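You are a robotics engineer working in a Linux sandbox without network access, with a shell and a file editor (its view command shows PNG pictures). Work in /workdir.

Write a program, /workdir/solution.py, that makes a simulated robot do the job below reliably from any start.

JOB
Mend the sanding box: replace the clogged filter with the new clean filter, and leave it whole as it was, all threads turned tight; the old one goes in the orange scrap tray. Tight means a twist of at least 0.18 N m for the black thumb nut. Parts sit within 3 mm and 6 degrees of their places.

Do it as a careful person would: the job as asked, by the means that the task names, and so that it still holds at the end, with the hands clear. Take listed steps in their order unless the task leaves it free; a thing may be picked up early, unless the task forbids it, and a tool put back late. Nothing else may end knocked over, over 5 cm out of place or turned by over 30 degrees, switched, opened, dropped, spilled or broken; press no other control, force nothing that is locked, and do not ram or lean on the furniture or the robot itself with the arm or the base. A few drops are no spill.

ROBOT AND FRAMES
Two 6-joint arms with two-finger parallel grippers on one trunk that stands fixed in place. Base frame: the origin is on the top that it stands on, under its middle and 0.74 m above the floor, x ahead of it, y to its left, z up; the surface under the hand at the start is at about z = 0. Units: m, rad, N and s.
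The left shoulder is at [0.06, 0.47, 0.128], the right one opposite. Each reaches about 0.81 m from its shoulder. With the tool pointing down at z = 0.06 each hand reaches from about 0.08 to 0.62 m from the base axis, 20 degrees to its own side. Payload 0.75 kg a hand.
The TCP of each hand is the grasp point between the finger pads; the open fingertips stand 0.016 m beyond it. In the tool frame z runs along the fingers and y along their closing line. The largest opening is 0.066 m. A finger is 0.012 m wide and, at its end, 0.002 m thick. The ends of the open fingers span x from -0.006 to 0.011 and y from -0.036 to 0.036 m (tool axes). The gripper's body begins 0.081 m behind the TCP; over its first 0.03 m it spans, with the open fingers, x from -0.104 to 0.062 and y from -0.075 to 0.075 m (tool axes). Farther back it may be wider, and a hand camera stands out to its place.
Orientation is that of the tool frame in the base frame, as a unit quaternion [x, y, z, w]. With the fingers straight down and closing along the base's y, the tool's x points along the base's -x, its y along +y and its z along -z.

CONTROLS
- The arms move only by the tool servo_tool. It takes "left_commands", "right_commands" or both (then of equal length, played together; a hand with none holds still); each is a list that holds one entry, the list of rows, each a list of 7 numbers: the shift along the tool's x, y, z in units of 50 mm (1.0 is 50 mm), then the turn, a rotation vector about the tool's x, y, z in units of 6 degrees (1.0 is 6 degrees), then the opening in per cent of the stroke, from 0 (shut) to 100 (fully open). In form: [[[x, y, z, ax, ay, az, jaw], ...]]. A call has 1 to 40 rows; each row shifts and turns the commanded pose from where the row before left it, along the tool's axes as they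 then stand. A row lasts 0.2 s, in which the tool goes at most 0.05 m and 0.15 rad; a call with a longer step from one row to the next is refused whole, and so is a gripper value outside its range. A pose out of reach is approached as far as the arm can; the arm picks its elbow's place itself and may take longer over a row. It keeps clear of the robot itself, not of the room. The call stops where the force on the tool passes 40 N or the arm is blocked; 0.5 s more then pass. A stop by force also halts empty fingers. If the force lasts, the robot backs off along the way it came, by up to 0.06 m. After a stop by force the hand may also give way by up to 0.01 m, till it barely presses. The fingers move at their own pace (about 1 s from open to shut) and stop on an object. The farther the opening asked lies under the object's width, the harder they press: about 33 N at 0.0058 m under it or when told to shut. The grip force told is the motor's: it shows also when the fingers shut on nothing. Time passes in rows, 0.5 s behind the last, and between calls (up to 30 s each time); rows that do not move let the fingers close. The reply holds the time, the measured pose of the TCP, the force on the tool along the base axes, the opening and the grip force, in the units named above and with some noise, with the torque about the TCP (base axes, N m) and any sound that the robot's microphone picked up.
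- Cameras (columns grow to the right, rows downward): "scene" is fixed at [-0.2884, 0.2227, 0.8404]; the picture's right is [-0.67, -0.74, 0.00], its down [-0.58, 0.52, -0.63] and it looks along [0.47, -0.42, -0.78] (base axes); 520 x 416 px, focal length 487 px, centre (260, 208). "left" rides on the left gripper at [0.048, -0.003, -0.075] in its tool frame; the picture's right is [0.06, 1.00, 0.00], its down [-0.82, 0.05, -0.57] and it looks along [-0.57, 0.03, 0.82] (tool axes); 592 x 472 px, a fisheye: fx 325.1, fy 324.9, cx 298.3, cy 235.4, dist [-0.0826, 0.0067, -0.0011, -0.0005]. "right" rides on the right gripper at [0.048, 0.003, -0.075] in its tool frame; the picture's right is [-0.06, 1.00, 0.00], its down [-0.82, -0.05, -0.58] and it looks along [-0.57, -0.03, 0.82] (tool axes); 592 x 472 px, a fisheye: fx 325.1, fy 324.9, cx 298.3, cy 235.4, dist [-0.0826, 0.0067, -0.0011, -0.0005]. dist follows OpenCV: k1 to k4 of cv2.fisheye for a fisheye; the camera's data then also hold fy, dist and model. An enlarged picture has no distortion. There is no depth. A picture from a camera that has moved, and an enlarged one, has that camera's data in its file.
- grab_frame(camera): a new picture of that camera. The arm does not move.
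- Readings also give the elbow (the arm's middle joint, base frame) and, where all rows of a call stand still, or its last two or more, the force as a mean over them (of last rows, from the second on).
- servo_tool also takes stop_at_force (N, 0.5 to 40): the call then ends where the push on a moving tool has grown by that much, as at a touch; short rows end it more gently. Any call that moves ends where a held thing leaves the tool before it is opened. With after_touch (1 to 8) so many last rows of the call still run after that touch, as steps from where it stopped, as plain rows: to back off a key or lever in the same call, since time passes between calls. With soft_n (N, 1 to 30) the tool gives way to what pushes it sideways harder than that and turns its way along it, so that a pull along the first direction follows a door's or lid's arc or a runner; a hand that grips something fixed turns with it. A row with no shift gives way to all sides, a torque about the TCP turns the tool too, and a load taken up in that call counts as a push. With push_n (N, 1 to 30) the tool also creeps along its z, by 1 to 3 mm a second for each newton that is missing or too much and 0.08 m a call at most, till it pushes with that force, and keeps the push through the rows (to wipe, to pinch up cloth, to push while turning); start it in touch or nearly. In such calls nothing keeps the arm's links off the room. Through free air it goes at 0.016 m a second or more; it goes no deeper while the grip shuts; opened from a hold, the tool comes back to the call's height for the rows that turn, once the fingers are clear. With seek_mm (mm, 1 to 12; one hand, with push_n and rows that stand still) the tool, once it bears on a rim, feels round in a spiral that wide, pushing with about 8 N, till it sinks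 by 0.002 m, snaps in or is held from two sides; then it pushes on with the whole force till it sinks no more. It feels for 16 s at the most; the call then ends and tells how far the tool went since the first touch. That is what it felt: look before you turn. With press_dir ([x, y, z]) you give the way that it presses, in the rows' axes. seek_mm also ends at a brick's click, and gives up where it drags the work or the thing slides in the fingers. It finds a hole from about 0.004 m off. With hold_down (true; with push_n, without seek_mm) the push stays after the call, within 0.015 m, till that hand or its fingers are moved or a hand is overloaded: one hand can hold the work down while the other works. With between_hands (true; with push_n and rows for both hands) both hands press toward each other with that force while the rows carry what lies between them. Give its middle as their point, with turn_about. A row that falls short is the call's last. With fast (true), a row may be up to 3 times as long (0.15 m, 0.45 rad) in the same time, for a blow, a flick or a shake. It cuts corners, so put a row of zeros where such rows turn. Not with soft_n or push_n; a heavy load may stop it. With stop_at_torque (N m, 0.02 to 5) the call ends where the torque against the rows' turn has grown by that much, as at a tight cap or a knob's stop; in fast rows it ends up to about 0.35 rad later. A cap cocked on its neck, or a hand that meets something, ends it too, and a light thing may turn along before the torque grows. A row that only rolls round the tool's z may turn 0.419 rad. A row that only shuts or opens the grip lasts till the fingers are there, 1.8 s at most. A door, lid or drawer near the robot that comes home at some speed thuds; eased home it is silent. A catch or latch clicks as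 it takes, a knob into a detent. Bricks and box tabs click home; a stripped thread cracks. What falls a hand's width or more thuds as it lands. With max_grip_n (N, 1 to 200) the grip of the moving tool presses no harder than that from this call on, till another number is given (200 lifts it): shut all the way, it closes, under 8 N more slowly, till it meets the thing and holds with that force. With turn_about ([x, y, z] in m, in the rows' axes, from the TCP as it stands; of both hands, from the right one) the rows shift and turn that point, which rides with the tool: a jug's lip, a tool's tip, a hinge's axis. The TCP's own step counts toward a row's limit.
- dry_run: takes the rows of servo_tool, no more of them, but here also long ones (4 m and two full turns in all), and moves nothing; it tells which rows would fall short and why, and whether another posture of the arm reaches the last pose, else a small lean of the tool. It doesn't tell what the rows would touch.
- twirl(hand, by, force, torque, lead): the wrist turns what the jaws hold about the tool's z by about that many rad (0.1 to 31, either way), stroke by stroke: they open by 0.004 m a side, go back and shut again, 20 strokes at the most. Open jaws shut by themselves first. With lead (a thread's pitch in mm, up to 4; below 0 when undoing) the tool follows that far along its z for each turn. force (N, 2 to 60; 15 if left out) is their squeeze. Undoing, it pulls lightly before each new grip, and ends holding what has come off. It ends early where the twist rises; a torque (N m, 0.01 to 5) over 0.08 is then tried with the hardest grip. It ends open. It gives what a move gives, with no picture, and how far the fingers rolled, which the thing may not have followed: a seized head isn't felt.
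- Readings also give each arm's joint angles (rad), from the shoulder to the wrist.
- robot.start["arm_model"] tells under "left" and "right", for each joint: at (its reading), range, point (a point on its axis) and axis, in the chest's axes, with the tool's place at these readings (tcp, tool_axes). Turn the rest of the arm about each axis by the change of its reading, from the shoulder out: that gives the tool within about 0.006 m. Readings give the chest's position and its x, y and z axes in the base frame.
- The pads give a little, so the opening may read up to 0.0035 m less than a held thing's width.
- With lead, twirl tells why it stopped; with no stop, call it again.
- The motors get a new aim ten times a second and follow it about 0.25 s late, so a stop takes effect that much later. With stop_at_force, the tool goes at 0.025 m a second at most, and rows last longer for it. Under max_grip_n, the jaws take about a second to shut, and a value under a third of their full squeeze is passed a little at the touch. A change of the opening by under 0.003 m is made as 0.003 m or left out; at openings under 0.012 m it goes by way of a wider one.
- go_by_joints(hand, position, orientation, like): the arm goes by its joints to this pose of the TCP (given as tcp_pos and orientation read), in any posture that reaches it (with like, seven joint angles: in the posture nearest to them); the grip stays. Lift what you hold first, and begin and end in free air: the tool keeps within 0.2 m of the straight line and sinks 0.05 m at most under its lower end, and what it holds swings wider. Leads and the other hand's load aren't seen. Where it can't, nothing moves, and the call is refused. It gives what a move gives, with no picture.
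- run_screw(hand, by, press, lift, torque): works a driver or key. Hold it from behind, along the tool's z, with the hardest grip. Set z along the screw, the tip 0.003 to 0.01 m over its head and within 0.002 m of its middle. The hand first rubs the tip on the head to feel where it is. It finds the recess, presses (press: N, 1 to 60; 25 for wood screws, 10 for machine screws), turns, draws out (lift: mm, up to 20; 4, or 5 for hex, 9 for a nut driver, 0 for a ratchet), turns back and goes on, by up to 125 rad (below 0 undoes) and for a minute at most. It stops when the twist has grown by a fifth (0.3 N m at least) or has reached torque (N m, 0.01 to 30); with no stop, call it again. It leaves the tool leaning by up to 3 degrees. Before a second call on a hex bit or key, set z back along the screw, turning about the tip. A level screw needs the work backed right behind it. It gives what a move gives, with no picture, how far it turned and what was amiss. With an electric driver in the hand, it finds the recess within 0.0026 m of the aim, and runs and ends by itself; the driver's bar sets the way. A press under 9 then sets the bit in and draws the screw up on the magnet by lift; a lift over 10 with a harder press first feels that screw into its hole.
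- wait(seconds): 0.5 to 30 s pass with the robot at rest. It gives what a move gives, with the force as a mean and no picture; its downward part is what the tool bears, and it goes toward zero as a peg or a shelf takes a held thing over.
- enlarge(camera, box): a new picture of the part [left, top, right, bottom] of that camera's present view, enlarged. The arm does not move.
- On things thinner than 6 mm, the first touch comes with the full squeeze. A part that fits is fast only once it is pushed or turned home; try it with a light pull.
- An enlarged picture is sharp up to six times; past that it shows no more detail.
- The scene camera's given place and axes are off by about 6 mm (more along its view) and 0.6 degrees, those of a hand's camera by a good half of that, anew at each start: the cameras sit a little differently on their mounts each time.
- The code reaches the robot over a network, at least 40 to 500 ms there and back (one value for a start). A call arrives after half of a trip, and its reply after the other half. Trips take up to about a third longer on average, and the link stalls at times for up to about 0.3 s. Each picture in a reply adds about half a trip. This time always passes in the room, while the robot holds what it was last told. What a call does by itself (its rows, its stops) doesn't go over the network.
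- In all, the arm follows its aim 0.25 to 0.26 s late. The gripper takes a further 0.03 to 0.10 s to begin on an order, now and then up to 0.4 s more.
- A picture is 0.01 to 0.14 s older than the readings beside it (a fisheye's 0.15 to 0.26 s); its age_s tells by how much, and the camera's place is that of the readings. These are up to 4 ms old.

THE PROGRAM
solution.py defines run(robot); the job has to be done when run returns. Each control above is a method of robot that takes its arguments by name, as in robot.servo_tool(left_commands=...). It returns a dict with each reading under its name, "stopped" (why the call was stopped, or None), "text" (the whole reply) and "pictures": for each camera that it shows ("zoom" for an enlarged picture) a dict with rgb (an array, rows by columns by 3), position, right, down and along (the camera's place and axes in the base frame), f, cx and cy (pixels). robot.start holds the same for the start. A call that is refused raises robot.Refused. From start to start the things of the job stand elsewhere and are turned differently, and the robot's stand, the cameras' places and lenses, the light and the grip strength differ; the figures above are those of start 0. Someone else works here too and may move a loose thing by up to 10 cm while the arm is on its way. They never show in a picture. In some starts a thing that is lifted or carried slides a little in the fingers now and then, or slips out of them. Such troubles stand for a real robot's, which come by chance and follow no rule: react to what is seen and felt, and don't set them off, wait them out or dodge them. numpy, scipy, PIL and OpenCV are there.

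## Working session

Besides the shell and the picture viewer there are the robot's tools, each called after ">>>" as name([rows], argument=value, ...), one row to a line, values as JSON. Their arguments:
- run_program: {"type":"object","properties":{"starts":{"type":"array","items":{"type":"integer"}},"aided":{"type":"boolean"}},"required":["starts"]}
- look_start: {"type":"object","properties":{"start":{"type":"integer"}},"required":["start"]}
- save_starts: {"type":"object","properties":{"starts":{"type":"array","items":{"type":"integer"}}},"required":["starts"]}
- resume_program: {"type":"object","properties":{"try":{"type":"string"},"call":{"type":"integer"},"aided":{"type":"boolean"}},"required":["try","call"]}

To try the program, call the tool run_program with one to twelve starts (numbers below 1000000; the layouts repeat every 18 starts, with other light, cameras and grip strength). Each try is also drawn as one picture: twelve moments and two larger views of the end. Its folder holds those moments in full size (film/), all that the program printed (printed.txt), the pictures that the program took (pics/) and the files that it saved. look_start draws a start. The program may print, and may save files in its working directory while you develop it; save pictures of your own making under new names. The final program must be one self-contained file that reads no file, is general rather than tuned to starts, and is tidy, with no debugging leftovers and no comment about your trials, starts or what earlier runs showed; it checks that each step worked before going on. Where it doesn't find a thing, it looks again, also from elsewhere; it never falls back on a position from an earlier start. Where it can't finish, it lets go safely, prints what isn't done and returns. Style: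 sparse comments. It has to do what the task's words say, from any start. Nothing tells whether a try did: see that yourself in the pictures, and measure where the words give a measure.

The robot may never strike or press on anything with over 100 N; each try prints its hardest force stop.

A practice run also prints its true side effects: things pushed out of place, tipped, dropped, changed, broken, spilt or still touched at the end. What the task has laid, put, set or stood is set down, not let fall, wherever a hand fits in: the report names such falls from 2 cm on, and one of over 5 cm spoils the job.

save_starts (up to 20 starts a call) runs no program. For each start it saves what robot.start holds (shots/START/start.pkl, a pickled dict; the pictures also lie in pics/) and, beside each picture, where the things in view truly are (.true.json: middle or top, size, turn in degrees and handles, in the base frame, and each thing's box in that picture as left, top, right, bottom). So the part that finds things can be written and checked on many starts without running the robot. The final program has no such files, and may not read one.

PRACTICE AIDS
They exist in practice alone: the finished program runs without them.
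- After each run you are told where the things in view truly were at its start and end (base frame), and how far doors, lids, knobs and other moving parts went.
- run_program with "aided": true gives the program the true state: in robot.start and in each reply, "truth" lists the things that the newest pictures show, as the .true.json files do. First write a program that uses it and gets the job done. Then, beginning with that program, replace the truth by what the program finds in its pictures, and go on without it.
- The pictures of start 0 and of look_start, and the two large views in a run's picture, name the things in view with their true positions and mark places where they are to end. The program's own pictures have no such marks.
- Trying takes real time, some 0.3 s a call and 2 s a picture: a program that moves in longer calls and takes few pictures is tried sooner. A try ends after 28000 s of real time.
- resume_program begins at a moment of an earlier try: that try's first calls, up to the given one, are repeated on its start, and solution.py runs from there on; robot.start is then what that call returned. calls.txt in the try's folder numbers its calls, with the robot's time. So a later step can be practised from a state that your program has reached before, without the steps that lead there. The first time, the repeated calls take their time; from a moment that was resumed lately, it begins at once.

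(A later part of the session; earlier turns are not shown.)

```bash
cd /workdir && cat src/c_shapes.py && cat src/d_arm.py
```

```text
# ---------------------------------------------------------------- the parts, in mm

BOX_HEIGHT = 74 * MM
POCKET = 21.5 * MM  # from the top of the box down to the frame of a seated filter
STUD_X, STUD_HEIGHT = 78 * MM, 17.5 * MM
NUT_HEIGHT = 15 * MM
PLATE = 3 * MM
MAT = 10 * MM
PITCH, THREAD = 1 * MM, 6 * MM  # of a stud, and the length over which a nut engages it


def grille_shape():
    """Origin: the middle of the plate's upper face."""
    edges = []
    slats = 12.25 * np.arange(-4, 5)
    for s in (1, -1):
        edges += [line((-64, y + 3 * s, 0), (64, y + 3 * s, 0), (0, -s, 0), 1, 6, 3) for y in slats]
        edges += [line((64 * s, y + 3, 0), (64 * s, y + 9.25, 0), (s, 0, 0), 1, 2) for y in slats[:-1]]
        edges += [line((92 * s, -52, 0), (92 * s, 52, 0), (-s, 0, 0))]
        edges += [line((64 * s, 52 * t, 0), (92 * s, 52 * t, 0), (0, -t, 0), 0, 4) for t in (1, -1)]
        edges += [circle((78 * s, 0, 0), 3.7, 0, 12), line((20 * s, -3, 17.5), (20 * s, 3, 17.5), (-s, 0, 0), 0, 1),
                  line((-20, 3 * s, 17.5), (20, 3 * s, 17.5), (0, -s, 0), 0, 4)]
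    blocks = [block(-64, 64, y - 3, y + 3, -3, 0) for y in slats]
    return Shape(edges, blocks + [block(64, 92, -52, 52, -3, 0), block(-92, -64, -52, 52, -3, 0),
                                  block(-20, 20, -3, 3, 0, 17.5)])


def nut_shape():
    """Origin: the middle of the upper face."""
    return Shape([circle((0, 0, 0), 13.6, 0, 48), circle((0, 0, 0), 3.3, -1, 24), circle((0, 0, -11.4), 13.7, -1, 48)],
                 [block(-a, a, -b, b, -11.4, 0) for a, b in ((13, 5), (5, 13), (10, 10))])


def filter_shape():
    """Origin: the middle of the frame's upper face."""
    edges = [rectangle(59, 34.9, 0, 1)]
    for s in (1, -1):
        edges += [line((-56, 32 * s, 0), (56, 32 * s, 0), (0, s, 0), 1),
                  line((-56, 4 * s, 0), (56, 4 * s, 0), (0, -s, 0), 1),
                  line((-15, 4 * s, 18), (15, 4 * s, 18), (0, -s, 0), 1)]
        edges += [line((56.1 * s, 4 * t, 0), (56.1 * s, 32 * t, 0), (s, 0, 0), 1) for t in (1, -1)]
    return Shape(edges, [block(-59, 59, -35, 35, -20.5, 0), block(-16, 16, -4, 4, 0, 18)])


def stud_shape():
    """Origin: the middle of the tip."""
    return Shape([circle((0, 0, 0), 1.95, 1, 12)])


def box_shape():
    """Origin: the middle of the upper face."""
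    walls = [block(60, 94, -56, 56, -74, -2), block(-94, -60, -56, 56, -74, -2),
             block(-94, 94, 36, 56, -74, -2), block(-94, 94, -56, -36, -74, -2)]
    body = Shape([rectangle(94, 56, 0), rectangle(62.5, 38.7, 0, -1, 4)], walls)
    return body + STUD.shifted(STUD_X, 0, STUD_HEIGHT) + STUD.shifted(-STUD_X, 0, STUD_HEIGHT)


def tray_shape():
    """Origin: the middle of the rim's upper face."""
    return Shape([rectangle(85, 60, 0, 0, 4, 12), rectangle(82, 57, 0, 0, 4, 10)])


def finger_shape(opening):
    """The outline that the hand's camera sees, in the tool's frame."""
    edges, y = [], opening / 2 / MM - 0.1
    for s in (1, -1):
        edges += [line((8.68, s * y, 16), (-1.13, s * y, 16), (0, s, 0), -1, 2, 2),
                  line((-1.13, s * y, 16), (-19.35, s * (y + 5.1), -34), (0, s, 0), -1, 1.8, 2),
                  line((8.68, s * (y + 2.14), 16), (14.66, s * (y + 15.25), -14), (0, 0, -1), -1, 1.4)]
    return Shape(edges)


FINGER_HULLS = ([(8.7, 0, 16), (-1.1, 0, 16), (8.7, 2.1, 16), (-32, 8.6, -68), (19, 24, -34), (19, 5, -34)],
                [(21, 5, -30), (21, 45, -30), (-32, 8.6, -68), (-32, 60, -68), (21, 5, -68), (21, 70, -68)])
STUD = stud_shape()
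GRILLE, NUT, FILTER, BOX, TRAY = grille_shape(), nut_shape(), filter_shape(), box_shape(), tray_shape()


# ---------------------------------------------------------------- an arm and its camera

JOINTS = [0, 1, 3, 4, 5, 6]
FRICTION = np.array([1.5, 17, 6.5, 2.5, 2.5, 2.0]) * 1e-3  # rad by which each joint trails its command
STROKE = 0.066


class Arm:
    def __init__(self, robot, name):
        self.robot, self.name, self.side = robot, name, 1 if name == 'left' else -1
        model = robot.start['arm_model'][name]
        chest = pose(np.array(robot.start['chest axes']).T, robot.start['chest position'])
        self.home = np.array(model['at'])[JOINTS]
        self.limits = np.array(model['range'])[JOINTS]
        self.points = apply(chest, np.array(model['point'])[JOINTS])
        axes = np.array(model['axis'])[JOINTS] @ chest[:3, :3].T
        self.axes = axes / norm(axes, axis=1)[:, None]
        self.home_tool = squared(chest @ pose(np.array(model['tool_axes']).T, model['tcp']))
        self.shoulder = self.points[1]
        along = np.array([-0.5736, 0.0342 * self.side, 0.8184])
        right = np.array([0.0598 * self.side, 0.9982, 0])
        axes = np.array([right, np.cross(along, right), along]).T
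        self.given_mount = self.mount = squared(pose(axes, [0.048, -0.003 * self.side, -0.0745]))
        self.error = np.zeros(6)  # from the tool as it is read to the tool as it truly stands
        self.lead = np.zeros(6)  # of the joints' commands over their readings
        self.jaw = STROKE
        self.load = self.held = None  # the part in the fingers and its pose in the tool's frame
        self.take(robot.start)

    def forward(self, q):
        T, columns = np.eye(4), []
        for axis, point, angle in zip(self.axes, self.points, q - self.home):
            columns.append((T[:3, :3] @ axis, apply(T, point)))
            R = turn(axis * angle)
            T = T @ pose(R, point - R @ point)
        T = T @ self.home_tool
        return T, np.array([np.r_[np.cross(a, T[:3, 3] - p), a] for a, p in columns]).T

    def solve(self, target, q):
        for _ in range(40):
            T, J = self.forward(q)
            miss = gap(T, target)
            if np.abs(miss).max() < 1e-6:
                break
            step = np.linalg.solve(J.T @ J + 1e-5 * np.eye(6), J.T @ miss)
            q = q + step * min(1, 0.3 / np.abs(step).max())
        return q

    def take(self, reply):
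        self.reply = reply
        get = lambda key: reply[f'{self.name}_{key}']
        self.read = pose(Rotation.from_quat(get('orientation')).as_matrix(), get('tcp_pos'))
        self.q = self.solve(self.read, np.array(get('joint angles'))[JOINTS])
        self.opening, self.force, self.twist = get('opening'), np.array(get('wrist_force')), get('moment')[2]

    @property
    def tool(self):
        return moved(self.read, self.error)

    def rows(self, path, pace):
        rows = []
        for A, B in zip(path, path[1:]):
            d, r = B[:3, 3] - A[:3, 3], turn_of(A[:3, :3].T @ B[:3, :3])
            count = int(max(1, np.ceil(norm(d) / pace), np.ceil(norm(r) / min(0.14, 8 * pace))))
            for i in range(count):
                R = A[:3, :3] @ turn(r * i / count)
                rows.append([*(R.T @ d / count / 0.05), *(r / count / (6 * DEG))])
        return rows

    def send(self, rows, **options):
        before = self.q
        jaw = float(np.clip(100 * self.jaw / STROKE, 0, 100))
        rows = [[float(v) for v in row] + [jaw] for row in rows]
        for i in range(0, len(rows), 40):
            self.take(self.robot.servo_tool(**{self.name + '_commands': [rows[i:i + 40]]}, **options))
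            if self.reply['stopped']:
                note(self.name, 'stopped', self.reply['stopped'])  #dev
                break
        if self.load and self.opening < 0.6 * self.load.width:
            part, self.load, self.lead = self.load, None, np.zeros(6)
            part.place = level([*apply(self.tool, self.held[:3, 3])[:2], part.height + MAT], heading(self.tool))
            raise Mishap(f'the {part.name} slipped out of the fingers')
        return self.q - before

    def wrist(self, target):
        """The roll joint's angle at a pose with the fingers down."""
        x, y = target[:2, 3] - self.shoulder[:2]
        return self.side * wrap(heading(target) - np.arctan2(y, x))

    def joints(self, target):
        aim = moved(target, -self.error)
        x, y = aim[:2, 3] - self.shoulder[:2]
        return self.solve(aim, np.r_[-self.side * np.arctan2(y, x), self.q[1:5], self.wrist(aim)])

    def step(self, target, pace=0.02, free=True, **options):
        """One move towards a true tool pose, each joint's command leading by its friction."""
        aim = self.joints(target)
        way = aim - self.q
        moving = np.abs(way) > 0.6e-3
        lead = np.where(moving, np.sign(way) * FRICTION, np.clip(self.lead, -0.7 * FRICTION, 0.7 * FRICTION))
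        lead = np.where(moving & (self.lead * np.sign(way) > FRICTION) & free, self.lead, lead)
        path = [self.forward(q)[0] for q in (self.q + self.lead, self.q + lead, aim + lead)]
        if abs(way[5]) > 1.5:
            middle = self.forward((self.q + aim) / 2 + lead)[0]
            path.insert(2, pose(middle[:3, :3], (path[1][:3, 3] + path[2][:3, 3]) / 2))
        elif norm(gap(path[1], path[2])[:3]) < 0.004:
            del path[1]
        went = self.send(self.rows(path, pace), **options)
        joints_log(self, way, went, lead, free)  #dev
        self.lead = lead + way - went
        if self.reply['stopped']:
            self.lead = np.zeros(6)
            raise Mishap(f'the {self.name} hand was stopped')
        if free:
            self.lead = np.where(moving & (went * np.sign(way) > 1e-3), np.sign(way) * FRICTION, self.lead)
            self.lead = np.clip(self.lead, -FRICTION - 0.004, FRICTION + 0.004)
        trace(self, 'step', target)  #dev

    def off(self, target):
        d = gap(self.tool, target)
        return norm(d[:2]), abs(d[2]), norm(d[3:])

    def settle(self, target, across=0.5 * MM, height=1.2 * MM, angle=0.5 * DEG, tries=10, pace=0.02):
        for _ in range(tries):
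            if all(np.less(self.off(target), (across, height, angle))):
                return True
            self.step(target, pace)
        return all(np.less(self.off(target), (across, height, angle)))

    def grip(self, opening, **options):
        self.jaw = opening
        self.lead = self.lead - self.send([[0] * 6], **options)

    def roll(self, angle, pace=0.415, **options):
        """Rolls the wrist; a positive angle drives a right-hand thread in."""
        count = int(abs(angle) / pace) + 1
        went = self.send([[0, 0, 0, 0, 0, angle / count / (6 * DEG)]] * count, **options)
        self.lead = self.lead - went
        self.lead[5] -= self.side * angle
        if self.reply['stopped']:
            self.lead = np.zeros(6)
        return -self.side * went[5]

    def picture(self):
        view = View(self.robot.grab_frame(camera=self.name)['pictures'][self.name])
        view.read = view.camera @ inv(self.given_mount)
        view.camera = moved(view.read, self.error) @ self.mount
        keep(self, view)  #dev
        return view

    def look(self):
        view = self.picture()
        fingers = np.zeros_like(view.free)
        t = np.linspace(0, 1, 6)[:, None]
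        for s in (1, -1):
            for hull in FINGER_HULLS:
                P = apply(inv(self.mount), (np.array(hull) * MM + [0, self.opening / 2, 0]) * [1, s, 1])
                for corners in combinations(P, 3):
                    rim = np.vstack([a + (b - a) * t for a, b in zip(corners, corners[1:] + corners[:1])])
                    cv2.fillPoly(fingers, [np.round(view.project(rim)).astype(np.int32)], 1)
        view.free[cv2.dilate(fingers, np.ones((7, 7), np.uint8)) > 0] = 0
        return view

    def calibrate(self):
        """Finds the camera's true place on the hand from the outline of the open fingers."""
        view, shape = self.picture(), finger_shape(self.opening)
        prior = inv(self.given_mount)
        sigma = [0.004, 0.004, 0.008, 0.005, 0.005, 0.005]
        starts = [shift(x, y, z) @ prior for x in (-0.004, 0, 0.004) for y in (-0.004, 0, 0.004)
                  for z in (-0.008, 0, 0.008)]
        best = best_of(fit(view, shape, prior, sigma, (14, 10, 6, 4, 2, 2), start, np.eye(4)) for start in starts)
        note(self.name, 'mount', best.share, best.count, to_vector(prior @ inv(best.T)) * UNITS)  #dev
        if best.share > 0.85:
            self.mount = inv(best.T)
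        return best.share > 0.85

    def learn(self, view, found, yaw=None):
        """Takes the hand's true lean from the fit of a level thing, and its turn too if the thing's is known."""
        seen = view.camera @ found.T
        change = level((0, 0, 0), yaw_of(seen) if yaw is None else yaw)[:3, :3] @ seen[:3, :3].T
        self.error[3:] = turn_of(change @ turn(self.error[3:]))
        view.camera = moved(view.read, self.error) @ self.mount
```

```bash
cd /workdir && cat src/e_job.py
```

```text
# ---------------------------------------------------------------- finding and handling parts

CARRY = 0.16  # height of the TCP at which a part in the hand clears the box
TAB = (3.8 * MM, 0, 22 * MM)  # where the TCP stands when the pads hold a tab by its middle
CONTACT = 5.5  # N of upward force that friction alone doesn't give
FLOORS = np.array([5, 42, 60, 88]) * MM  # table or mat, bottom of the pocket, filter, top of the box
ELBOW_ROOM = 0.23  # a raised hand any nearer to the shoulder swings the elbow far out behind
LOOKOUTS = [(0.2, 0.29), (0.16, 0.22), (0.29, 0.4), (0.27, 0.18), (0.16, 0.1), (0.27, 0.02), (0.16, -0.04),
            (0.32, 0.5)]
NUDGES = np.array([(0, 0, 0), (3, 0, 0), (-3, 0, 0), (0, 3, 0), (0, -3, 0), (0, 6, 0), (0, -6, 0), (0, 0, 4),
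                   (0, 0, -4)]) * MM
FINE = np.arange(-4, 5, 2) * MM


class Part:
    def __init__(self, name, shape, height, width=0.0, grasp=(0, 0, 0), spots=()):
        self.name, self.shape = name, shape
        self.height = height  # of its origin over its foot
        self.width = width  # opening at which the fingers hold it
        self.grasp = downward(grasp, 0)
        self.spots = list(spots)  # where it may be parked: x and y from the box, and the height of the floor
        self.round = shape is NUT
        self.least = 0.45 if self.round else 0.5  # share of its edges that a sighting has to confirm
        self.contrast = 3.0 if self.round else 6.0
        self.place = self.twin = None
        self.loose, self.raised = False, 0.0  # of a nut: off its stud, or so far above its seat


def facing(arm, place):
    """The place, or the same turned end for end, whichever asks less of the wrist."""
    return min((place, place @ level((0, 0, 0), np.pi)), key=lambda T: abs(arm.wrist(T @ downward((0, 0, 0), 0))))


def aloft(arm, T, height):
    """The pose raised to at least a height, and moved out from the shoulder if need be."""
    out = T[:2, 3] - arm.shoulder[:2]
    return shift(*out * max(0, ELBOW_ROOM / norm(out) - 1), max(0, height - T[2, 3])) @ T


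def travel(arm, target, height=CARRY):
    """Up, across and down to a pose."""
    here = arm.tool
    if norm(gap(here, target)[:2]) > 0.02 or norm(gap(here, target)[3:]) > 20 * DEG:
        if here[2, 3] < height - 0.01:
            arm.step(aloft(arm, here, height))
        arm.step(aloft(arm, target, height))
    if not arm.settle(target, 3 * MM, 4 * MM, 3 * DEG, tries=6):
        raise Mishap(f'the {arm.name} hand falls short of its aim')


def rest(arm):
    travel(arm, downward((0.24, 0.33 * arm.side, 0.22), 0), 0.19)


class Hands:
    """Sighting, picking and placing, by either arm."""

    box = None

    def accept(self, arm, part, view, fits, yaw=None):
        twin = part.twin and part.twin.place
        if twin is not None:
            fits = [f for f in fits if norm(gap(view.camera @ f.T, twin)[:2]) > (0.02 if part.round else 0.05)]
        best = best_of(fits)
        seen(arm, part, view, best)  #dev
        if best.share < part.least or best.count < 50:
            return False
        if part is self.box:
            if yaw is not None:
                off = wrap(yaw - yaw_of(view.camera @ best.T), np.pi)
                yaw = yaw_of(view.camera @ best.T) + off if abs(off) < 8 * DEG else None
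            arm.learn(view, best, yaw)
        part.place = view.camera @ best.T
        return True

    def options(self, arm, part):
        return dict(contrast=part.contrast, others=[(arm.load.shape, inv(arm.mount) @ arm.held)] if arm.load else [])

    def sight(self, arm, part, radius=0.0, yaw=None):
        """Looks for a part at its place, or within a radius of it."""
        view, options = arm.look(), self.options(arm, part)
        prior = inv(view.camera) @ part.place
        sigma = [0.005] * 3 + ([0.01, 0.01, 0.002] if part.round else [0.03] * 3)
        fits = [fit(view, part.shape, prior, sigma, start=prior @ shift(*d), **options) for d in NUDGES]
        if part.round:
            fits += [fit(view, NUT, prior, sigma, (4, 3, 2, 2), prior @ shift(x, y), **options)
                     for x in FINE for y in FINE]
        if radius:
            yaws = yaw_of(part.place) + np.array([0] if part.round else range(-12, 13, 3)) * DEG
            fits += search(view, part.shape, part.place[:3, 3], radius, yaws, np.arange(-14, 15, 7) * MM,
                           0.01 if part.round else 0.06, **options)
        return self.accept(arm, part, view, fits, yaw)

    def scan(self, arm, part):
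        """Looks for a part all over the camera's view, at each height at which it may lie."""
        view, options = arm.look(), self.options(arm, part)
        yaws = [-arm.side * np.pi / 2] if part.round else np.arange(0, 180, 4) * DEG
        fits = []
        for floor in FLOORS if part.width else FLOORS[:1]:
            centre = np.r_[apply(arm.tool, (-0.03, 0, 0))[:2], floor + part.height]
            fits += search(view, part.shape, centre, 0.2, yaws, (-5 * MM, 5 * MM), 0.01 if part.round else 0.06,
                           **options)
        return self.accept(arm, part, view, fits)

    def overlook(self, arm, part, **options):
        place = facing(arm, part.place)
        aside = 0.13 if arm.load and not arm.load.round else 0  # so that the load doesn't hide the part
        spot = min((apply(place, (-0.03, s * aside, 0.11)) for s in (1, -1)),
                   key=lambda p: norm(p[:2] - (0.24, 0.33 * arm.side)))
        travel(arm, aloft(arm, downward(spot, yaw_of(place)), CARRY))
        return self.sight(arm, part, 0.12, **options)

    def find(self, arm, part, **options):
        """Brings the hand over a part; looks about if it isn't where it was seen last."""
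        if not arm.load:
            arm.jaw = STROKE
        if part.place is not None:
            if self.overlook(arm, part, **options) or self.scan(arm, part) and self.overlook(arm, part):
                return
        for x, y in LOOKOUTS:
            travel(arm, downward((x, y * arm.side, 0.23), -arm.side * np.pi / 2))
            if self.scan(arm, part) and self.overlook(arm, part):
                return
        raise Trouble(f'the {part.name} is nowhere to be seen')

    def track(self, arm, part):
        if not (self.sight(arm, part) or self.sight(arm, part, 0.03)):
            raise Mishap(f'lost sight of the {part.name}')

    def approach(self, arm, part, aim, heights):
        """Comes down on aim(), a tool pose that follows from the part's place, sighting the part on the way."""
        for height in heights:
            for _ in range(5):
                if height > 0.02:
                    travel(arm, shift(z=height) @ aim())
                else:
                    arm.settle(shift(z=height) @ aim(), 1 * MM, 1.5 * MM, 1 * DEG, pace=0.006)
                self.track(arm, part)
                if all(np.less(arm.off(shift(z=height) @ aim()), (max(1.5 * MM, height / 8), 6 * MM, 3 * DEG))):
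                    break
            else:
                raise Mishap(f'the hand does not come to rest over the {part.name}')

    def close_on(self, arm, part):
        arm.grip(0)
        if abs(arm.opening - part.width) > 2 * MM:
            raise Mishap(f'the fingers missed the {part.name}')

    def hold(self, arm, part):
        note(arm.name[0], 'grips', part.name, arm.opening * 1e3, to_vector(inv(facing(arm, part.place) @ part.grasp) @ arm.tool) * UNITS)  #dev
        arm.held = inv(arm.tool) @ facing(arm, part.place)
        arm.held[1, 3] = 0
        arm.load = part

    def lift(self, arm, by):
        start = arm.tool
        for height in np.linspace(0, by, int(abs(by) / 0.012) + 2)[1:]:
            arm.step(shift(z=height) @ start, 0.005)

    def pick(self, arm, part):
        if arm.load:
            return
        self.find(arm, part)
        if part.round:  # the fingers are to close along a wall of the box that stands near
            end, side, _ = np.abs(apply(inv(self.box.place), part.place[:3, 3])) - (0.094, 0.056, 0)
            part.place = level(part.place[:3, 3], yaw_of(self.box.place) + np.pi / 2 * (max(end, 0) < side < 0.07))
        arm.jaw = part.width + 0.018
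        self.approach(arm, part, lambda: facing(arm, part.place) @ part.grasp, (0.045, 0.018, 0))
        self.close_on(arm, part)
        self.hold(arm, part)
        self.lift(arm, 0.045)

    def feel(self, arm):
        """Measures how the part lies in the fingers."""
        part, view = arm.load, arm.look()
        prior = inv(arm.mount) @ arm.held
        if part.round:
            sigma, reaches = [0.003, 0.001, 0.003, 0.01, 0.03, 0.002], (4, 3, 2, 2)
            starts = [prior @ shift(x, 0, z) for x in FINE for z in np.arange(-8, 5, 2) * MM]
        else:
            sigma, reaches = [0.003, 0.001, 0.003, 0.03, 0.06, 0.03], (10, 8, 6, 4, 3, 2, 2)
            starts = [prior @ from_vector(np.array([x, 0, z, 0, pitch, 0])) for x in FINE[::2] for z in FINE[::2]
                      for pitch in (0, -0.08, 0.08)]
        best = best_of(fit(view, part.shape, prior, sigma, reaches, T, contrast=part.contrast) for T in starts)
        note(arm.name[0], 'feels', part.name, best.share, best.count, to_vector(part.grasp @ arm.mount @ best.T) * UNITS)  #dev
        if best.share > 0.75 * part.least:
            arm.held = arm.mount @ best.T

    def lower(self, arm, place, start, beyond=8 * MM):
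        """Goes down in small steps till the part bears; tells how high over the place it then is."""
        target = place @ inv(arm.held)
        if gap(target, arm.tool)[2] > start + 8 * MM:
            arm.step(shift(z=start + 4 * MM) @ target, 0.005, stop_at_force=12)
        arm.settle(shift(z=start) @ target, 0.7 * MM, 2 * MM, 0.4 * DEG, pace=0.004)
        for height in np.arange(start - 1.5 * MM, -beyond, -1.5 * MM):
            arm.step(shift(z=height) @ target, 0.004, free=False)
            if arm.force[2] > CONTACT:
                break
        else:
            raise Mishap(f'nothing bears the {arm.load.name}')
        left = gap(target, arm.tool)[2]
        note(arm.name[0], 'lowered', arm.load.name, gap(target, arm.tool) * UNITS, 'aim', height * 1e3, arm.force, truth(dict(nut='black thumb nut', grille='slatted grille').get(arm.load.name.split()[-1], arm.load.name)))  #dev
        arm.step(arm.tool, free=False)
        return left

    def release(self, arm):
        part, arm.load = arm.load, None
        part.place = arm.tool @ arm.held
        for _ in range(4):
            arm.grip(part.width + 0.014)
            if arm.opening > arm.jaw - 2 * MM:
                break
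            arm.step(shift(z=2 * MM) @ arm.tool)
        return part

    def withdraw(self, arm):
        part = self.release(arm)
        self.lift(arm, 0.04)
        self.track(arm, part)

    def set_down(self, arm, place):
        place = facing(arm, place)
        travel(arm, shift(z=0.05) @ place @ inv(arm.held))
        self.feel(arm)
        if self.lower(arm, place, 12 * MM, 20 * MM) > 9 * MM:
            raise Mishap(f'something lies under the {arm.load.name}')
        self.withdraw(arm)

    def park(self, arm):
        """Sets the part down beside the box, each time at the next of its spots."""
        part = arm.load
        x, y, floor = part.spots[0]
        part.spots = part.spots[1:] + part.spots[:1]
        spot = [*(self.box.place[:2, 3] + (x, y)), floor + part.height]
        self.set_down(arm, level(spot, np.pi / 2 if part.round else 0))


# ---------------------------------------------------------------- the job

SWING = 2.7  # how far the wrist rolls either way in a stroke
TWIST = 0.36  # N m read at the wrist: the 0.18 asked for, the joint's friction and a margin
SPIRAL = np.array([(0, 0)] + [(r * np.cos(a), r * np.sin(a)) for r, n in ((1.3, 6), (2.6, 10))
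                              for a in np.arange(n) * 2 * np.pi / n]) * MM
COVERED = GRILLE.shifted(0, 0, PLATE)


class Job(Hands):
    def __init__(self, robot):
        self.robot = robot
        self.left, self.right = self.arms = Arm(robot, 'left'), Arm(robot, 'right')
        self.box = Part('box', COVERED, BOX_HEIGHT)
        self.tray = Part('tray', TRAY, 25 * MM)
        self.grille = Part('grille', GRILLE.unsigned(), PLATE, 5.3 * MM, TAB, [(0.11, 0.37, 0), (0.14, 0.43, 0)])
        self.old = Part('clogged filter', FILTER, 20.5 * MM, 7 * MM, TAB, [(0.11, 0.22, MAT), (0.14, 0.43, 0)])
        self.new = Part('clean filter', FILTER, 20.5 * MM, 7 * MM, TAB, [(0.03, -0.21, MAT), (0.11, -0.37, 0)])
        self.nuts = {arm: Part(f'{arm.name} nut', NUT, NUT_HEIGHT, 26.5 * MM, (0, 0, 7 * MM),
                               [(0.14, y * arm.side, MAT) for y in (0.06, 0.025, 0.095)]) for arm in self.arms}
        for a, b in ((self.old, self.new), tuple(self.nuts.values())):
            a.twin, b.twin = b, a
        self.yaw = None

    def on_box(self, arm, x, y, z):
        return facing(arm, self.box.place) @ shift(x, y, z)

    def on_stud(self, arm, height=0.0):
        """The place of this arm's nut, so far above its seat."""
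        return self.on_box(arm, -STUD_X, 0, PLATE + NUT_HEIGHT + height)

    def prepare(self, arm):
        for y in (0.34, 0.42, 0.28):
            arm.jaw = STROKE
            arm.step(downward((0.27, 0.3 * arm.side, 0.26), 0))
            arm.step(downward((0.27, y * arm.side, 0.15), 0))
            if arm.calibrate():
                return
        raise Trouble(f'the {arm.name} camera does not show the fingers clearly')

    def spot_box(self):
        view = View(self.robot.grab_frame(camera='scene')['pictures']['scene'])
        closed = GRILLE + NUT.shifted(STUD_X, 0, NUT_HEIGHT) + NUT.shifted(-STUD_X, 0, NUT_HEIGHT)
        best = best_of(search(view, closed, (0.25, 0, MAT + BOX_HEIGHT + PLATE), 0.25, np.arange(0, 180, 4) * DEG,
                              lean=0.02))
        if best.share > 0.5:
            seen = view.camera @ best.T
            note('scene', best.share, seen[:3, 3] * 1e3, yaw_of(seen) / DEG)  #dev
            self.yaw = yaw_of(seen)
            self.box.place = level((*seen[:2, 3], MAT + BOX_HEIGHT), self.yaw)

    def reach_stud(self, arm):
        nut = self.nuts[arm]
        self.find(arm, self.box, yaw=self.yaw)
        for other in self.arms:
            if not self.nuts[other].loose:
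                self.nuts[other].place = self.on_stud(other)
        arm.jaw = nut.width + 0.014
        self.approach(arm, self.box, lambda: self.on_stud(arm, nut.raised) @ nut.grasp, (0.03, 0.014))
        arm.step(self.on_stud(arm, nut.raised + 4 * MM) @ nut.grasp, 0.005)

    def seize(self, arm, angle):
        """Winds the open hand back to an angle of the wrist and takes the nut on its stud."""
        nut = self.nuts[arm]
        arm.grip(nut.width + 0.011)
        arm.roll(arm.side * arm.q[5] - angle)
        self.track(arm, self.box)
        centre = apply(self.on_stud(arm, np.clip(nut.raised, 0, THREAD)), nut.grasp[:3, 3])
        arm.settle(downward(centre, heading(arm.tool)), 1 * MM, 1.5 * MM, 0.8 * DEG, pace=0.006)
        self.close_on(arm, nut)

    def stroke(self, arm, way, **options):
        """Turns the nut as far as the wrist goes: way is 1 to tighten, -1 to undo."""
        nut = self.nuts[arm]
        self.seize(arm, way * SWING)
        if way > 0:
            arm.step(shift(z=-1.5 * MM) @ arm.tool, free=False)
        turned = arm.roll(2 * way * SWING, **options)
        nut.raised -= PITCH * turned / (2 * np.pi)
        note(arm.name[0], 'stroke', nut.raised * 1e3, turned, arm.opening * 1e3, (inv(self.on_stud(arm)) @ arm.tool)[:3, 3] * 1e3, arm.force, arm.twist, truth('black thumb nut'))  #dev

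    def gauge(self, arm):
        """Measures how far the nut stands above its seat, with the open hand around it."""
        nut = self.nuts[arm]
        guess = np.clip(nut.raised, 0, THREAD)
        arm.grip(nut.width + 0.011)
        arm.roll(arm.side * (arm.q[5] - arm.wrist(self.on_stud(arm) @ nut.grasp)))
        for _ in range(3):
            arm.settle(self.on_stud(arm, guess) @ nut.grasp, 1 * MM, 2 * MM, 1 * DEG, pace=0.006)
            self.track(arm, self.box)
            view = arm.look()
            prior = inv(view.camera) @ self.on_stud(arm, guess)
            best = best_of(fit(view, NUT, prior, [0.4 * MM, 0.4 * MM, 4 * MM, 0.01, 0.01, 0.002], (4, 3, 2, 2),
                               prior @ shift(0, y * MM, z * MM - guess), contrast=nut.contrast)
                           for y in (-1, 0, 1) for z in range(-1, 11))
            off = (inv(self.on_stud(arm)) @ view.camera @ best.T)[:3, 3]
            note(arm.name[0], 'nut height', best.share, best.count, off * 1e3, truth('black thumb nut'))  #dev
            if best.share > 0.35 and norm(off[:2]) < 2 * MM:
                nut.place, nut.raised = view.camera @ best.T, off[2]
                return
            guess += 2 * MM
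        raise Mishap(f'the {nut.name} is not to be seen on its stud')

    def comes_off(self, arm):
        """Pulls lightly at a nut that has risen to the end of its thread."""
        nut = self.nuts[arm]
        self.gauge(arm)
        if nut.raised < THREAD - 1.5 * PITCH:
            return False
        arm.settle(self.on_stud(arm, nut.raised) @ nut.grasp, 1 * MM, 1.2 * MM, pace=0.006)
        self.close_on(arm, nut)
        start, before = arm.tool, gap(self.box.place, arm.tool)[2]
        for rise in (2 * MM, 4 * MM, 6 * MM):
            arm.step(shift(z=rise) @ start, 0.004, free=False)
            if arm.force[2] < -9:
                break
        nut.place = arm.tool @ inv(start) @ nut.place
        self.track(arm, self.box)
        note(arm.name[0], 'pull', (gap(self.box.place, arm.tool)[2] - before) * 1e3, arm.force)  #dev
        if gap(self.box.place, arm.tool)[2] - before > 2 * MM:
            return True
        arm.step(start, 0.004, free=False)
        nut.raised = THREAD - PITCH
        return False

    def take_nut_off(self, arm):
        nut = self.nuts[arm]
        if not nut.loose:
            self.reach_stud(arm)
            for _ in range(24):
                self.stroke(arm, -1)
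                if nut.raised > THREAD + PITCH / 2 and self.comes_off(arm):
                    break
            else:
                raise Trouble(f'the {nut.name} does not come off')
            nut.loose = True
            self.hold(arm, nut)
            self.lift(arm, 0.016)
        self.pick(arm, nut)
        self.park(arm)

    def take_grille_off(self, arm):
        if self.grille.place is None:
            self.find(arm, self.box)
            self.grille.place = self.on_box(arm, 0, 0, PLATE)
        self.pick(arm, self.grille)
        self.park(arm)
        self.box.shape = BOX

    def scrap_filter(self, arm):
        inside = lambda: facing(arm, self.tray.place) @ shift(z=-0.5 * MM)
        if self.old.place is None:
            self.find(arm, self.tray)
            self.find(arm, self.box)
            self.old.place = self.on_box(arm, 0, 0, -POCKET)
        self.pick(arm, self.old)
        self.find(arm, self.tray)
        self.set_down(arm, inside())
        self.track(arm, self.tray)
        self.check(self.old, inside(), 0.025, 6 * DEG)

    def check(self, part, seat, within=3 * MM, lean=2.5 * DEG):
        off = gap(seat, part.place)
        note('check', part.name, off[:3] * 1e3, tilt_of(inv(seat) @ part.place) / DEG, wrap(yaw_of(part.place) - yaw_of(seat), np.pi) / DEG)  #dev
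        if norm(off[:3]) > within or tilt_of(inv(seat) @ part.place) > lean:
            raise Mishap(f'the {part.name} does not sit in its place')

    def install(self, arm, part, seat, clear, offsets):
        """Fits a part that hides the box when held: the empty hand first sights the box from where it will let go."""
        if arm.load or norm(gap(part.place, self.box.place)[:2]) < 0.12:
            self.pick(arm, part)
            self.park(arm)
        self.find(arm, self.box)
        self.approach(arm, self.box, lambda: seat() @ part.grasp, (clear + 0.02, clear))
        self.pick(arm, part)
        travel(arm, shift(z=clear + 0.025) @ seat() @ inv(arm.held))
        self.feel(arm)
        for x, y in offsets:
            self.lower(arm, seat() @ shift(x, y), clear)
            self.feel(arm)
            ends = apply(inv(seat()) @ arm.tool @ arm.held, [(-STUD_X, 0, 0), (STUD_X, 0, 0)])
            note('ends', ends.ravel() * 1e3)  #dev
            if ends[:, 2].max() < 8.5 * MM:
                return self.withdraw(arm)
            self.lift(arm, clear + 3 * MM - ends[:, 2].min())
            self.feel(arm)
        raise Mishap(f'the {part.name} does not go into its place')

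    def fit_filter(self, arm):
        seat = lambda: self.on_box(arm, 0, 0, -POCKET)
        self.install(arm, self.new, seat, POCKET + self.new.height + 4 * MM, 2 * SPIRAL[:7])
        self.track(arm, self.box)
        self.check(self.new, seat())

    def fit_grille(self, arm):
        seat = lambda: self.on_box(arm, 0, 0, PLATE)
        self.install(arm, self.grille, seat, STUD_HEIGHT + 4 * MM, SPIRAL)
        self.check(self.grille, seat(), 7 * MM)
        self.box.shape = COVERED

    def tighten(self, arm):
        nut = self.nuts[arm]
        self.gauge(arm)
        for _ in range(24):
            self.stroke(arm, 1, pace=0.14, stop_at_torque=0.15)
            stopped = arm.reply['stopped']
            if stopped or nut.raised < -1.5 * PITCH:
                self.gauge(arm)
                if stopped and nut.raised < 1.5 * PITCH:
                    break
                if stopped:  # jammed above its seat
                    self.stroke(arm, -1)
        else:
            raise Trouble(f'the {nut.name} does not run down its thread')
        self.seize(arm, 1.0)
        twists = [0.0] * 5
        for _ in range(20):
            arm.roll(0.04)
            note(arm.name[0], 'twist', arm.twist, truth('black thumb nut'))  #dev
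            twists.append(arm.twist)
            if arm.twist > TWIST or np.mean(twists[-5:]) > 0.8 * TWIST:
                return arm.grip(nut.width + 0.014)
        raise Mishap(f'the {nut.name} does not get tight')

    def fit_nut(self, arm):
        nut = self.nuts[arm]
        if nut.loose:
            seat = lambda: self.on_stud(arm, THREAD)
            self.pick(arm, nut)
            self.feel(arm)
            self.find(arm, self.box)
            travel(arm, shift(z=0.035) @ seat() @ inv(arm.held), 0.145)
            for x, y in [(0, 0), (0, 0), *SPIRAL]:
                self.feel(arm)
                self.approach(arm, self.box, lambda: seat() @ inv(arm.held), (0.016,))
                if self.lower(arm, seat() @ shift(x, y), 12 * MM) < 5 * MM:
                    break
                self.lift(arm, 0.006)
            else:
                raise Mishap(f'the {nut.name} does not go on its stud')
            self.release(arm)
            nut.loose, nut.raised = False, THREAD
        else:
            self.reach_stud(arm)
        self.tighten(arm)
        self.lift(arm, 0.03)

    def steps(self):
        left, right = self.arms
        return [('finding the clean filter', right, lambda arm: self.find(arm, self.new)),
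                ('taking off the left nut', left, self.take_nut_off),
                ('taking off the right nut', right, self.take_nut_off),
                ('taking off the grille', left, self.take_grille_off),
                ('putting the clogged filter in the tray', left, self.scrap_filter),
                ('fitting the clean filter', right, self.fit_filter),
                ('fitting the grille', left, self.fit_grille),
                ('fitting and tightening the left nut', left, self.fit_nut),
                ('fitting and tightening the right nut', right, self.fit_nut)]

    def back_off(self, arm):
        if not arm.load:
            arm.grip(min(STROKE, max(arm.jaw, arm.opening + 0.012)))
        self.lift(arm, 0.03)

    def attempt(self, arm, step):
        for left in range(5, -1, -1):
            try:
                return step(arm)
            except Mishap as mishap:
                note('MISHAP', mishap)  #dev
                if not left:
                    raise
                print(f'Trying again: {mishap}.')
            with suppress(Mishap):
                self.back_off(arm)

    def work(self, steps):
        """Does the steps, striking each from the list once it is done."""
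        for arm in self.arms:
            self.attempt(arm, self.prepare)
            self.attempt(arm, rest)
        self.spot_box()
        while steps:
            _, arm, step = steps[0]
            note('=====', _)  #dev
            self.attempt(arm, step)
            steps.pop(0)
            if not steps or steps[0][1] is not arm:
                self.attempt(arm, rest)

    def give_up(self):
        for arm in self.arms:
            with suppress(Trouble, self.robot.Refused):
                self.back_off(arm)
            with suppress(Trouble, self.robot.Refused):
                self.attempt(arm, lambda arm: arm.load and self.park(arm))
            with suppress(Trouble, self.robot.Refused):
                rest(arm)


def main(robot):
    job = Job(robot)
    steps = job.steps()
    try:
        job.work(steps)
    except (Trouble, robot.Refused) as trouble:
        note('GIVE UP', trouble)  #dev
        print(f'Stopping: {trouble}.')
        job.give_up()
    print('Not done: ' + ', '.join(step[0] for step in steps) + '.' if steps else 'The sanding box is mended.')
```

```bash
cd /workdir && cat src/z_dev.py && cat dev/lib.py && cat dev/ed.py && cat dev/mock.py && cat dev/sumr.sh && ls runs dev
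```

```text
import pickle
np.set_printoptions(precision=2, suppress=True, linewidth=200)
UNITS = np.array([1e3, 1e3, 1e3, 57.3, 57.3, 57.3])
LOG = []
DEV = dict(n=0)
def note(*a):
    with open('notes.txt', 'a') as f:
        print('%d %.0f' % (DEV['n'], DEV.get('t', 0)), *[round(float(x), 2) if isinstance(x, (float, np.floating)) else x for x in a], file=f)
def trace(arm, what, target):
    with open('trace.txt', 'a') as f:
        print(DEV['n'], arm.reply.get('clock'), arm.name[0], what, arm.tool[:3, 3] * 1e3, 'miss', -gap(arm.tool, target) * UNITS, 'lead', (arm.lead * 1e3).round(0), 'F', arm.force, 'op %.1f' % (arm.opening * 1e3), file=f)
JL = []
def joints_log(arm, way, went, lead, free):
    JL.append(dict(call=DEV['n'], n=arm.name, way=way, went=went, lead=lead, before=arm.lead.copy(), free=free, q=arm.q.copy(), F=arm.force, load=arm.load and arm.load.name))
def keep(arm, view):
    LOG.append(dict(call=DEV['n'], n=arm.name, mount=arm.mount.copy(), error=arm.error.copy(), op=arm.opening, read=view.read, camera=view.camera, tag=DEV.get('tag'), truth=DEV.get('truth'), held=arm.held, load=arm.load and arm.load.name))
def seen(arm, part, view, best):
    LOG[-1].update(part=part.name, prior=part.place, covered=part.shape is COVERED)
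    if best.T is None: return note(arm.name[0], 'sees no', part.name)
    W = view.camera @ best.T; extra = []
    LOG[-1].update(found=W, share=best.share)
    if part.shape is FILTER:
        g = lambda P: np.median(view.sample(view.project(apply(best.T, np.array(P) * MM))[None])[0], 0)
        extra = ['tone', g([(x, y, -2) for x in range(-45, 46, 2) for y in (-22, -16, 16, 22)]).round(), g([(x, 0, 0) for x in (-45, -40, -35, 35, 40, 45)]).round()]
    note(arm.name[0], 'sees', part.name, best.share, best.count, W[:3, 3] * 1e3, yaw_of(W) / DEG, 'tilt', tilt_of(W) / DEG, 'err', arm.error[3:] / DEG, *extra)
class Spy:
    def __init__(s, robot):
        s.robot = robot; s.start = robot.start; s.Refused = robot.Refused
    def __getattr__(s, name):
        def call(**k):
            r = getattr(s.robot, name)(**k); DEV['n'] += 1
            DEV['t'] = r.get('clock', DEV.get('t', 0))
            if 'truth' in r: DEV['truth'] = r['truth']
            return r
        return call
def truth(name):
    return [(t['centre'], t['yaw'], t['tilt']) for t in DEV.get('truth', []) if t['name'] == name]
def run(robot):
    try:
        main(Spy(robot))
    except Exception as e:
        import traceback; note('CRASH', traceback.format_exc()); print('CRASH', repr(e))
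    finally:
        pickle.dump(LOG, open('log.pkl', 'wb')); pickle.dump(JL, open('joints.pkl', 'wb'))
import sys,json,pickle,glob,os
sys.path.insert(0,'/workdir');sys.path.insert(0,'/workdir/dev')
for _f in ('a_geom','b_vision','c_shapes','d_arm'): exec(open(f'/workdir/src/{_f}.py').read())
from mont import mont
np.set_printoptions(precision=2,suppress=True,linewidth=200)
UNITS=np.array([1e3,1e3,1e3,57.3,57.3,57.3])
def note(*a): pass
def pic(path):
    p=json.load(open(path[:-4]+'.json'));p['rgb']=np.ascontiguousarray(cv2.imread(path)[...,::-1]);return p
def draw(v,k=2,gamma=1,marks=None):
    im=cv2.resize((255*(v.rgb[...,::-1]/255.)**gamma).astype(np.uint8),None,fx=k,fy=k,interpolation=cv2.INTER_CUBIC)
    for uv,ag in ([v.marks] if marks is None else marks):
        for p,a in zip(uv,np.broadcast_to(ag,len(uv))): cv2.circle(im,tuple(int(x) for x in np.round(((p+.5)*k-.5)*8)),9,(0,int(255*a),int(255*(1-a))),-1,cv2.LINE_AA,3)
    return im
def rectify(v,T,x0,x1,y0,y1,res,z=0):
    """T: thing in camera frame"""
    X,Y=np.meshgrid(np.arange(x0,x1,res),np.arange(y0,y1,res));P=np.stack([X,-Y,0*X+z],-1)*MM
    return np.ascontiguousarray(v.sample(v.project(apply(T,P)),v.rgb)[...,::-1])
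def bundle(views,Ts,fn,g,sg,iters=8,reach=3):
    g=np.array(g,float);g0=g.copy();n=len(g);Ts=list(Ts)
    for it in range(iters):
        S=fn(g);D=[(fn(g+1e-3*np.eye(n)[i]).edges[:,:3]-S.edges[:,:3])/1e-3 for i in range(n)]
        S.edges=np.c_[S.edges,np.arange(len(S.edges))]
        N=n+6*len(views);H=np.zeros((N,N));b=np.zeros(N);rs=[]
        for k,(v,T) in enumerate(zip(views,Ts)):
            E,P,uv,nn=visible_edges(v,S,T,());idx=E[:,10].astype(int)
            off,st=nearest_edges(v,uv,nn,E[:,9],reach)
            gr=np.stack([((v.project(P+d*1e-5)-uv)*nn).sum(1)/1e-5 for d in T[:3,:3].T],1)
            J=np.zeros((len(E),N));J[:,n+6*k:n+6*k+6]=np.c_[gr,np.cross(E[:,:3],gr)]
            for i in range(n):J[:,i]=(gr*D[i][idx]).sum(1)
            w=st**2/(st**2+36)/(1+(off/(reach/3))**2)**1.5
            H+=J.T@(J*w[:,None]);b+=J.T@(w*off);v.marks=(uv,st**2/(st**2+36)*np.exp(-off**2));rs.append(v.marks[1].mean())
        H[:n,:n]+=np.diag(1/np.array(sg,float)**2);b[:n]-=(g-g0)/np.array(sg,float)**2;H[n:,n:]+=np.eye(N-n)*1e2
        d=np.linalg.solve(H,b);g+=d[:n]
        Ts=[T@from_vector(d[n+6*k:n+6*k+6]) for k,T in enumerate(Ts)]
    return g,Ts,np.array(rs)
class Bot: pass
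def fake(start=0,name='left'):
    r=Bot();r.start=pickle.load(open(f'/workdir/shots/{start%18}/start.pkl','rb'));return Arm(r,name)
def keep(*a): pass
_A={}
def load(run):
    L=pickle.load(open(f'/workdir/runs/{run}/log.pkl','rb'));L=[l for l in L if 'camera' in l]
    F=sorted([f for f in glob.glob(f'/workdir/runs/{run}/pics/*.png') if f.endswith(('left.png','right.png')) and not os.path.basename(f).startswith('000_')],key=lambda f:int(os.path.basename(f).split('_')[0]))
    F=F[len(F)-len(L):]
    for l,f in zip(L,F):
        l['file']=f;l['k']=int(os.path.basename(f).split('_')[0]);assert l['n'] in os.path.basename(f)
    return L
def view_of(l,zoom=False):
    if l['n'] not in _A:_A[l['n']]=fake(0,l['n'])
    a=_A[l['n']];a.mount,a.error,a.opening=l['mount'],l['error'],l['op']
    p=pic(l['file'] if not zoom else os.path.dirname(l['file'])+'/%03d_zoom.png'%(l['k']+1))
    a.robot.grab_frame=lambda camera:dict(pictures={camera:p})
    v=a.look();v.tool=v.camera@inv(a.mount);return v
def sub(f,a,b):
    f='/workdir/'+f;s=open(f).read();assert s.count(a)==1,(f,s.count(a),a);open(f,'w').write(s.replace(a,b,1))
def between(f,a,b,new):
    f='/workdir/'+f;s=open(f).read();i=s.index(a);j=s.index(b,i+1) if b else len(s);open(f,'w').write(s[:i]+new+s[j:])
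# kinematic stand-in that only exercises the code paths
import os,pickle,json,sys,numpy as np,cv2
os.makedirs('/tmp/mock',exist_ok=True);os.chdir('/tmp/mock');os.system('rm -f *.txt')
G={};exec(open('/workdir/solution.py').read(),G);globals().update({k:v for k,v in G.items() if not k.startswith('__')})
S=pickle.load(open(f'/workdir/shots/{sys.argv[1] if len(sys.argv)>1 else 1}/start.pkl','rb'))
class Bot:
    class Refused(Exception):pass
    def __init__(s):
        s.start=S;s.r={k:v for k,v in S.items() if k!='pictures'};s.K={n:Arm(s,n) for n in ('left','right')};s.r['text']='';s.r['stopped']=None;s.turn={'left':0,'right':0}
    def servo_tool(s,**k):
        s.r['stopped']=None
        for n,a in s.K.items():
            if n+'_commands' not in k:continue
            rows=k[n+'_commands'][0];assert 1<=len(rows)<=40
            T=a.read;q=a.q
            for r in rows:
                r=np.array(r);assert norm(r[:3])<=1.0001 and (norm(r[3:6])*6*DEG<=.15 or (not r[:5].any() and abs(r[5])*6*DEG<=.419)),r
                T=T@pose(turn(r[3:6]*6*DEG),r[:3]*.05);q=a.solve(T,q)
                if r[6]==0 and not r[:2].any(): s.turn[n]+=r[5]*6*DEG
            if not (np.all(q>a.limits[:,0]-.02) and np.all(q<a.limits[:,1]+.02)): print('LIMIT',n,q,T[:3,3])
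            s.r[n+'_tcp_pos']=T[:3,3];s.r[n+'_orientation']=Rotation.from_matrix(T[:3,:3]).as_quat();s.r[n+'_joint angles']=np.insert(q,2,0)
            s.r[n+'_opening']=r[6]*.00066 if r[6]>0 else (s.r[n+'_opening'] if s.r[n+'_opening']<.027 and s.was[n]==0 else .0265 if s.r[n+'_opening']>.03 else .006)
            s.r[n+'_wrist_force']=[0,0,9*(T[2,3]<FLOOR[0])];s.was[n]=r[6];s.r[n+'_moment']=[0,0,.4]
            if 'stop_at_torque' in k and s.turn[n]>-12:s.r['stopped']='torque';s.r[n+'_moment']=[0,0,.3]
            a.take(s.r);s.r['clock']+=len(rows)*.2+.7
        return dict(s.r)
    was={'left':1,'right':1}
    def twirl(s,**k):return dict(s.r)
    def wait(s,**k):return dict(s.r)
    def grab_frame(s,camera):
        p=dict(S['pictures'][camera])
        if camera!='scene':
            C=s.K[camera].read@s.K[camera].given_mount;p.update(position=C[:3,3],right=C[:3,0],down=C[:3,1],along=C[:3,2])
        return dict(pictures={camera:p})
fit0,cand0=G['fit'],G['candidates']
def fit(view,shape,prior,*a,**k):
    if view.dist is None:return fit0(view,shape,prior,*a,**k)
    fit0(view,shape,prior,*a,**k);return Fit(prior,.9,200)
def cand(view,shape,centre,*a,**k):
    c=cand0(view,shape,centre,*a,**k);return c if view.dist is None else [level(centre,0)]
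G['FRICTION']*=0;G['fit']=fit;G['candidates']=cand
low0=Hands.lower;FLOOR=[-1]
def low(s,arm,place,*a,**k):
    FLOOR[0]=(place@inv(arm.held))[2,3];r=low0(s,arm,place,*a,**k);FLOOR[0]=-1;return r
Hands.lower=low
G['run'](Bot())
os.system('grep -A30 CRASH notes.txt; grep -e MISHAP -e ===== notes.txt; tail -1 notes.txt')
#!/bin/bash
# summary of a batch: sumr.sh 014
cd /workdir/runs
for d in $1_start*; do echo "== $d $(tail -1 $d/notes.txt | cut -d' ' -f1,2) lowered: $(grep -c lowered $d/notes.txt)"; awk '/=====/{s=$0; sub(/.*===== /,"",s)} /MISHAP|GIVE|CRASH/{print "   ["s"] "$0}' $d/notes.txt | cut -c1-150; done
dev:
boxfit.py
e1.py
e2.py
e3.py
e4.py
e5.py
e6.py
e7.py
e8.py
e_job_old.py
ed.py
err.pkl
fing.pkl
fing.py
fing2.py
kin.py
ld.py
lib.py
lib0.py
mock.py
obox.py
obox2.py
plot.py
sumr.sh
t1.py
t2.py
t3.py
t4.py
t5.py
t6.py
t7.py
vis.py

runs:
002_start4
003_start4
004_start4
005_start0
005_start14
005_start4
006_start0
006_start14
007_start0
008_start0
009_start0
009_start1
009_start7
010_start0
010_start1
010_start4
010_start7
011_start0
011_start1
011_start4
011_start7
012_start0
013_start0
013_start1
013_start2
013_start3
013_start5
013_start7
014_start19
014_start22
014_start24
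014_start26
014_start27
014_start28
014_start29
014_start30
014_start31
014_start32
014_start33
014_start35
```

```bash
cd /workdir; dev/sumr.sh 014; nproc; free -g | head -2
```

```text
== 014_start19 766 1234 lowered: 11
== 014_start22 716 1019 lowered: 8
== 014_start24 856 1165 lowered: 12
== 014_start26 810 1099 lowered: 9
   [taking off the grille] 250 350 MISHAP the grille slipped out of the fingers
   [taking off the grille] 274 383 MISHAP the grille slipped out of the fingers
   [fitting and tightening the right nut] 663 894 MISHAP lost sight of the right nut
== 014_start27 380 627 lowered: 4
   [fitting the clean filter] 348 535 MISHAP the clean filter slipped out of the fingers
   [fitting the clean filter] 380 627 GIVE UP the clean filter is nowhere to be seen
== 014_start28 767 1252 lowered: 10
== 014_start29 414 610 lowered: 6
   [putting the clogged filter in the tray] 303 451 MISHAP something lies under the clogged filter
   [putting the clogged filter in the tray] 316 470 MISHAP something lies under the clogged filter
   [putting the clogged filter in the tray] 338 500 MISHAP the left hand was stopped
   [putting the clogged filter in the tray] 353 523 MISHAP the left hand was stopped
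   [putting the clogged filter in the tray] 369 546 MISHAP the left hand was stopped
   [putting the clogged filter in the tray] 379 563 MISHAP the left hand was stopped
   [putting the clogged filter in the tray] 379 563 GIVE UP the left hand was stopped
   [putting the clogged filter in the tray] 387 575 MISHAP the left hand was stopped
== 014_start30 775 1068 lowered: 10
   [putting the clogged filter in the tray] 321 446 MISHAP the left hand was stopped
   [putting the clogged filter in the tray] 329 460 MISHAP the left hand was stopped
== 014_start31 874 1312 lowered: 11
   [fitting the clean filter] 436 649 MISHAP nothing bears the clean filter
== 014_start32 702 918 lowered: 7
   [taking off the left nut] 87 143 MISHAP lost sight of the box
   [taking off the left nut] 114 175 MISHAP lost sight of the box
   [taking off the left nut] 141 209 MISHAP lost sight of the box
   [taking off the left nut] 167 241 MISHAP lost sight of the box
   [taking off the left nut] 194 276 MISHAP lost sight of the box
   [fitting and tightening the left nut] 650 854 MISHAP lost sight of the box
   [fitting and tightening the left nut] 661 867 MISHAP lost sight of the box
   [fitting and tightening the left nut] 671 880 MISHAP lost sight of the box
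   [fitting and tightening the left nut] 681 892 MISHAP lost sight of the box
   [fitting and tightening the left nut] 692 906 MISHAP lost sight of the box
   [fitting and tightening the left nut] 702 918 MISHAP lost sight of the box
   [fitting and tightening the left nut] 702 918 GIVE UP lost sight of the box
== 014_start33 442 729 lowered: 7
   [putting the clogged filter in the tray] 326 549 MISHAP something lies under the clogged filter
   [putting the clogged filter in the tray] 345 577 MISHAP the left hand was stopped
   [putting the clogged filter in the tray] 367 609 MISHAP something lies under the clogged filter
   [putting the clogged filter in the tray] 389 640 MISHAP something lies under the clogged filter
   [putting the clogged filter in the tray] 399 659 MISHAP the left hand was stopped
   [putting the clogged filter in the tray] 409 678 MISHAP the left hand was stopped
   [putting the clogged filter in the tray] 409 678 GIVE UP the left hand was stopped
   [putting the clogged filter in the tray] 417 692 MISHAP the left hand was stopped
== 014_start35 829 1147 lowered: 12
   [fitting and tightening the left nut] 519 690 MISHAP lost sight of the box
   [fitting and tightening the left nut] 538 711 MISHAP lost sight of the box
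2
               total        used        free      shared  buff/cache   available
Mem:               3           0           3           0           0           3
```

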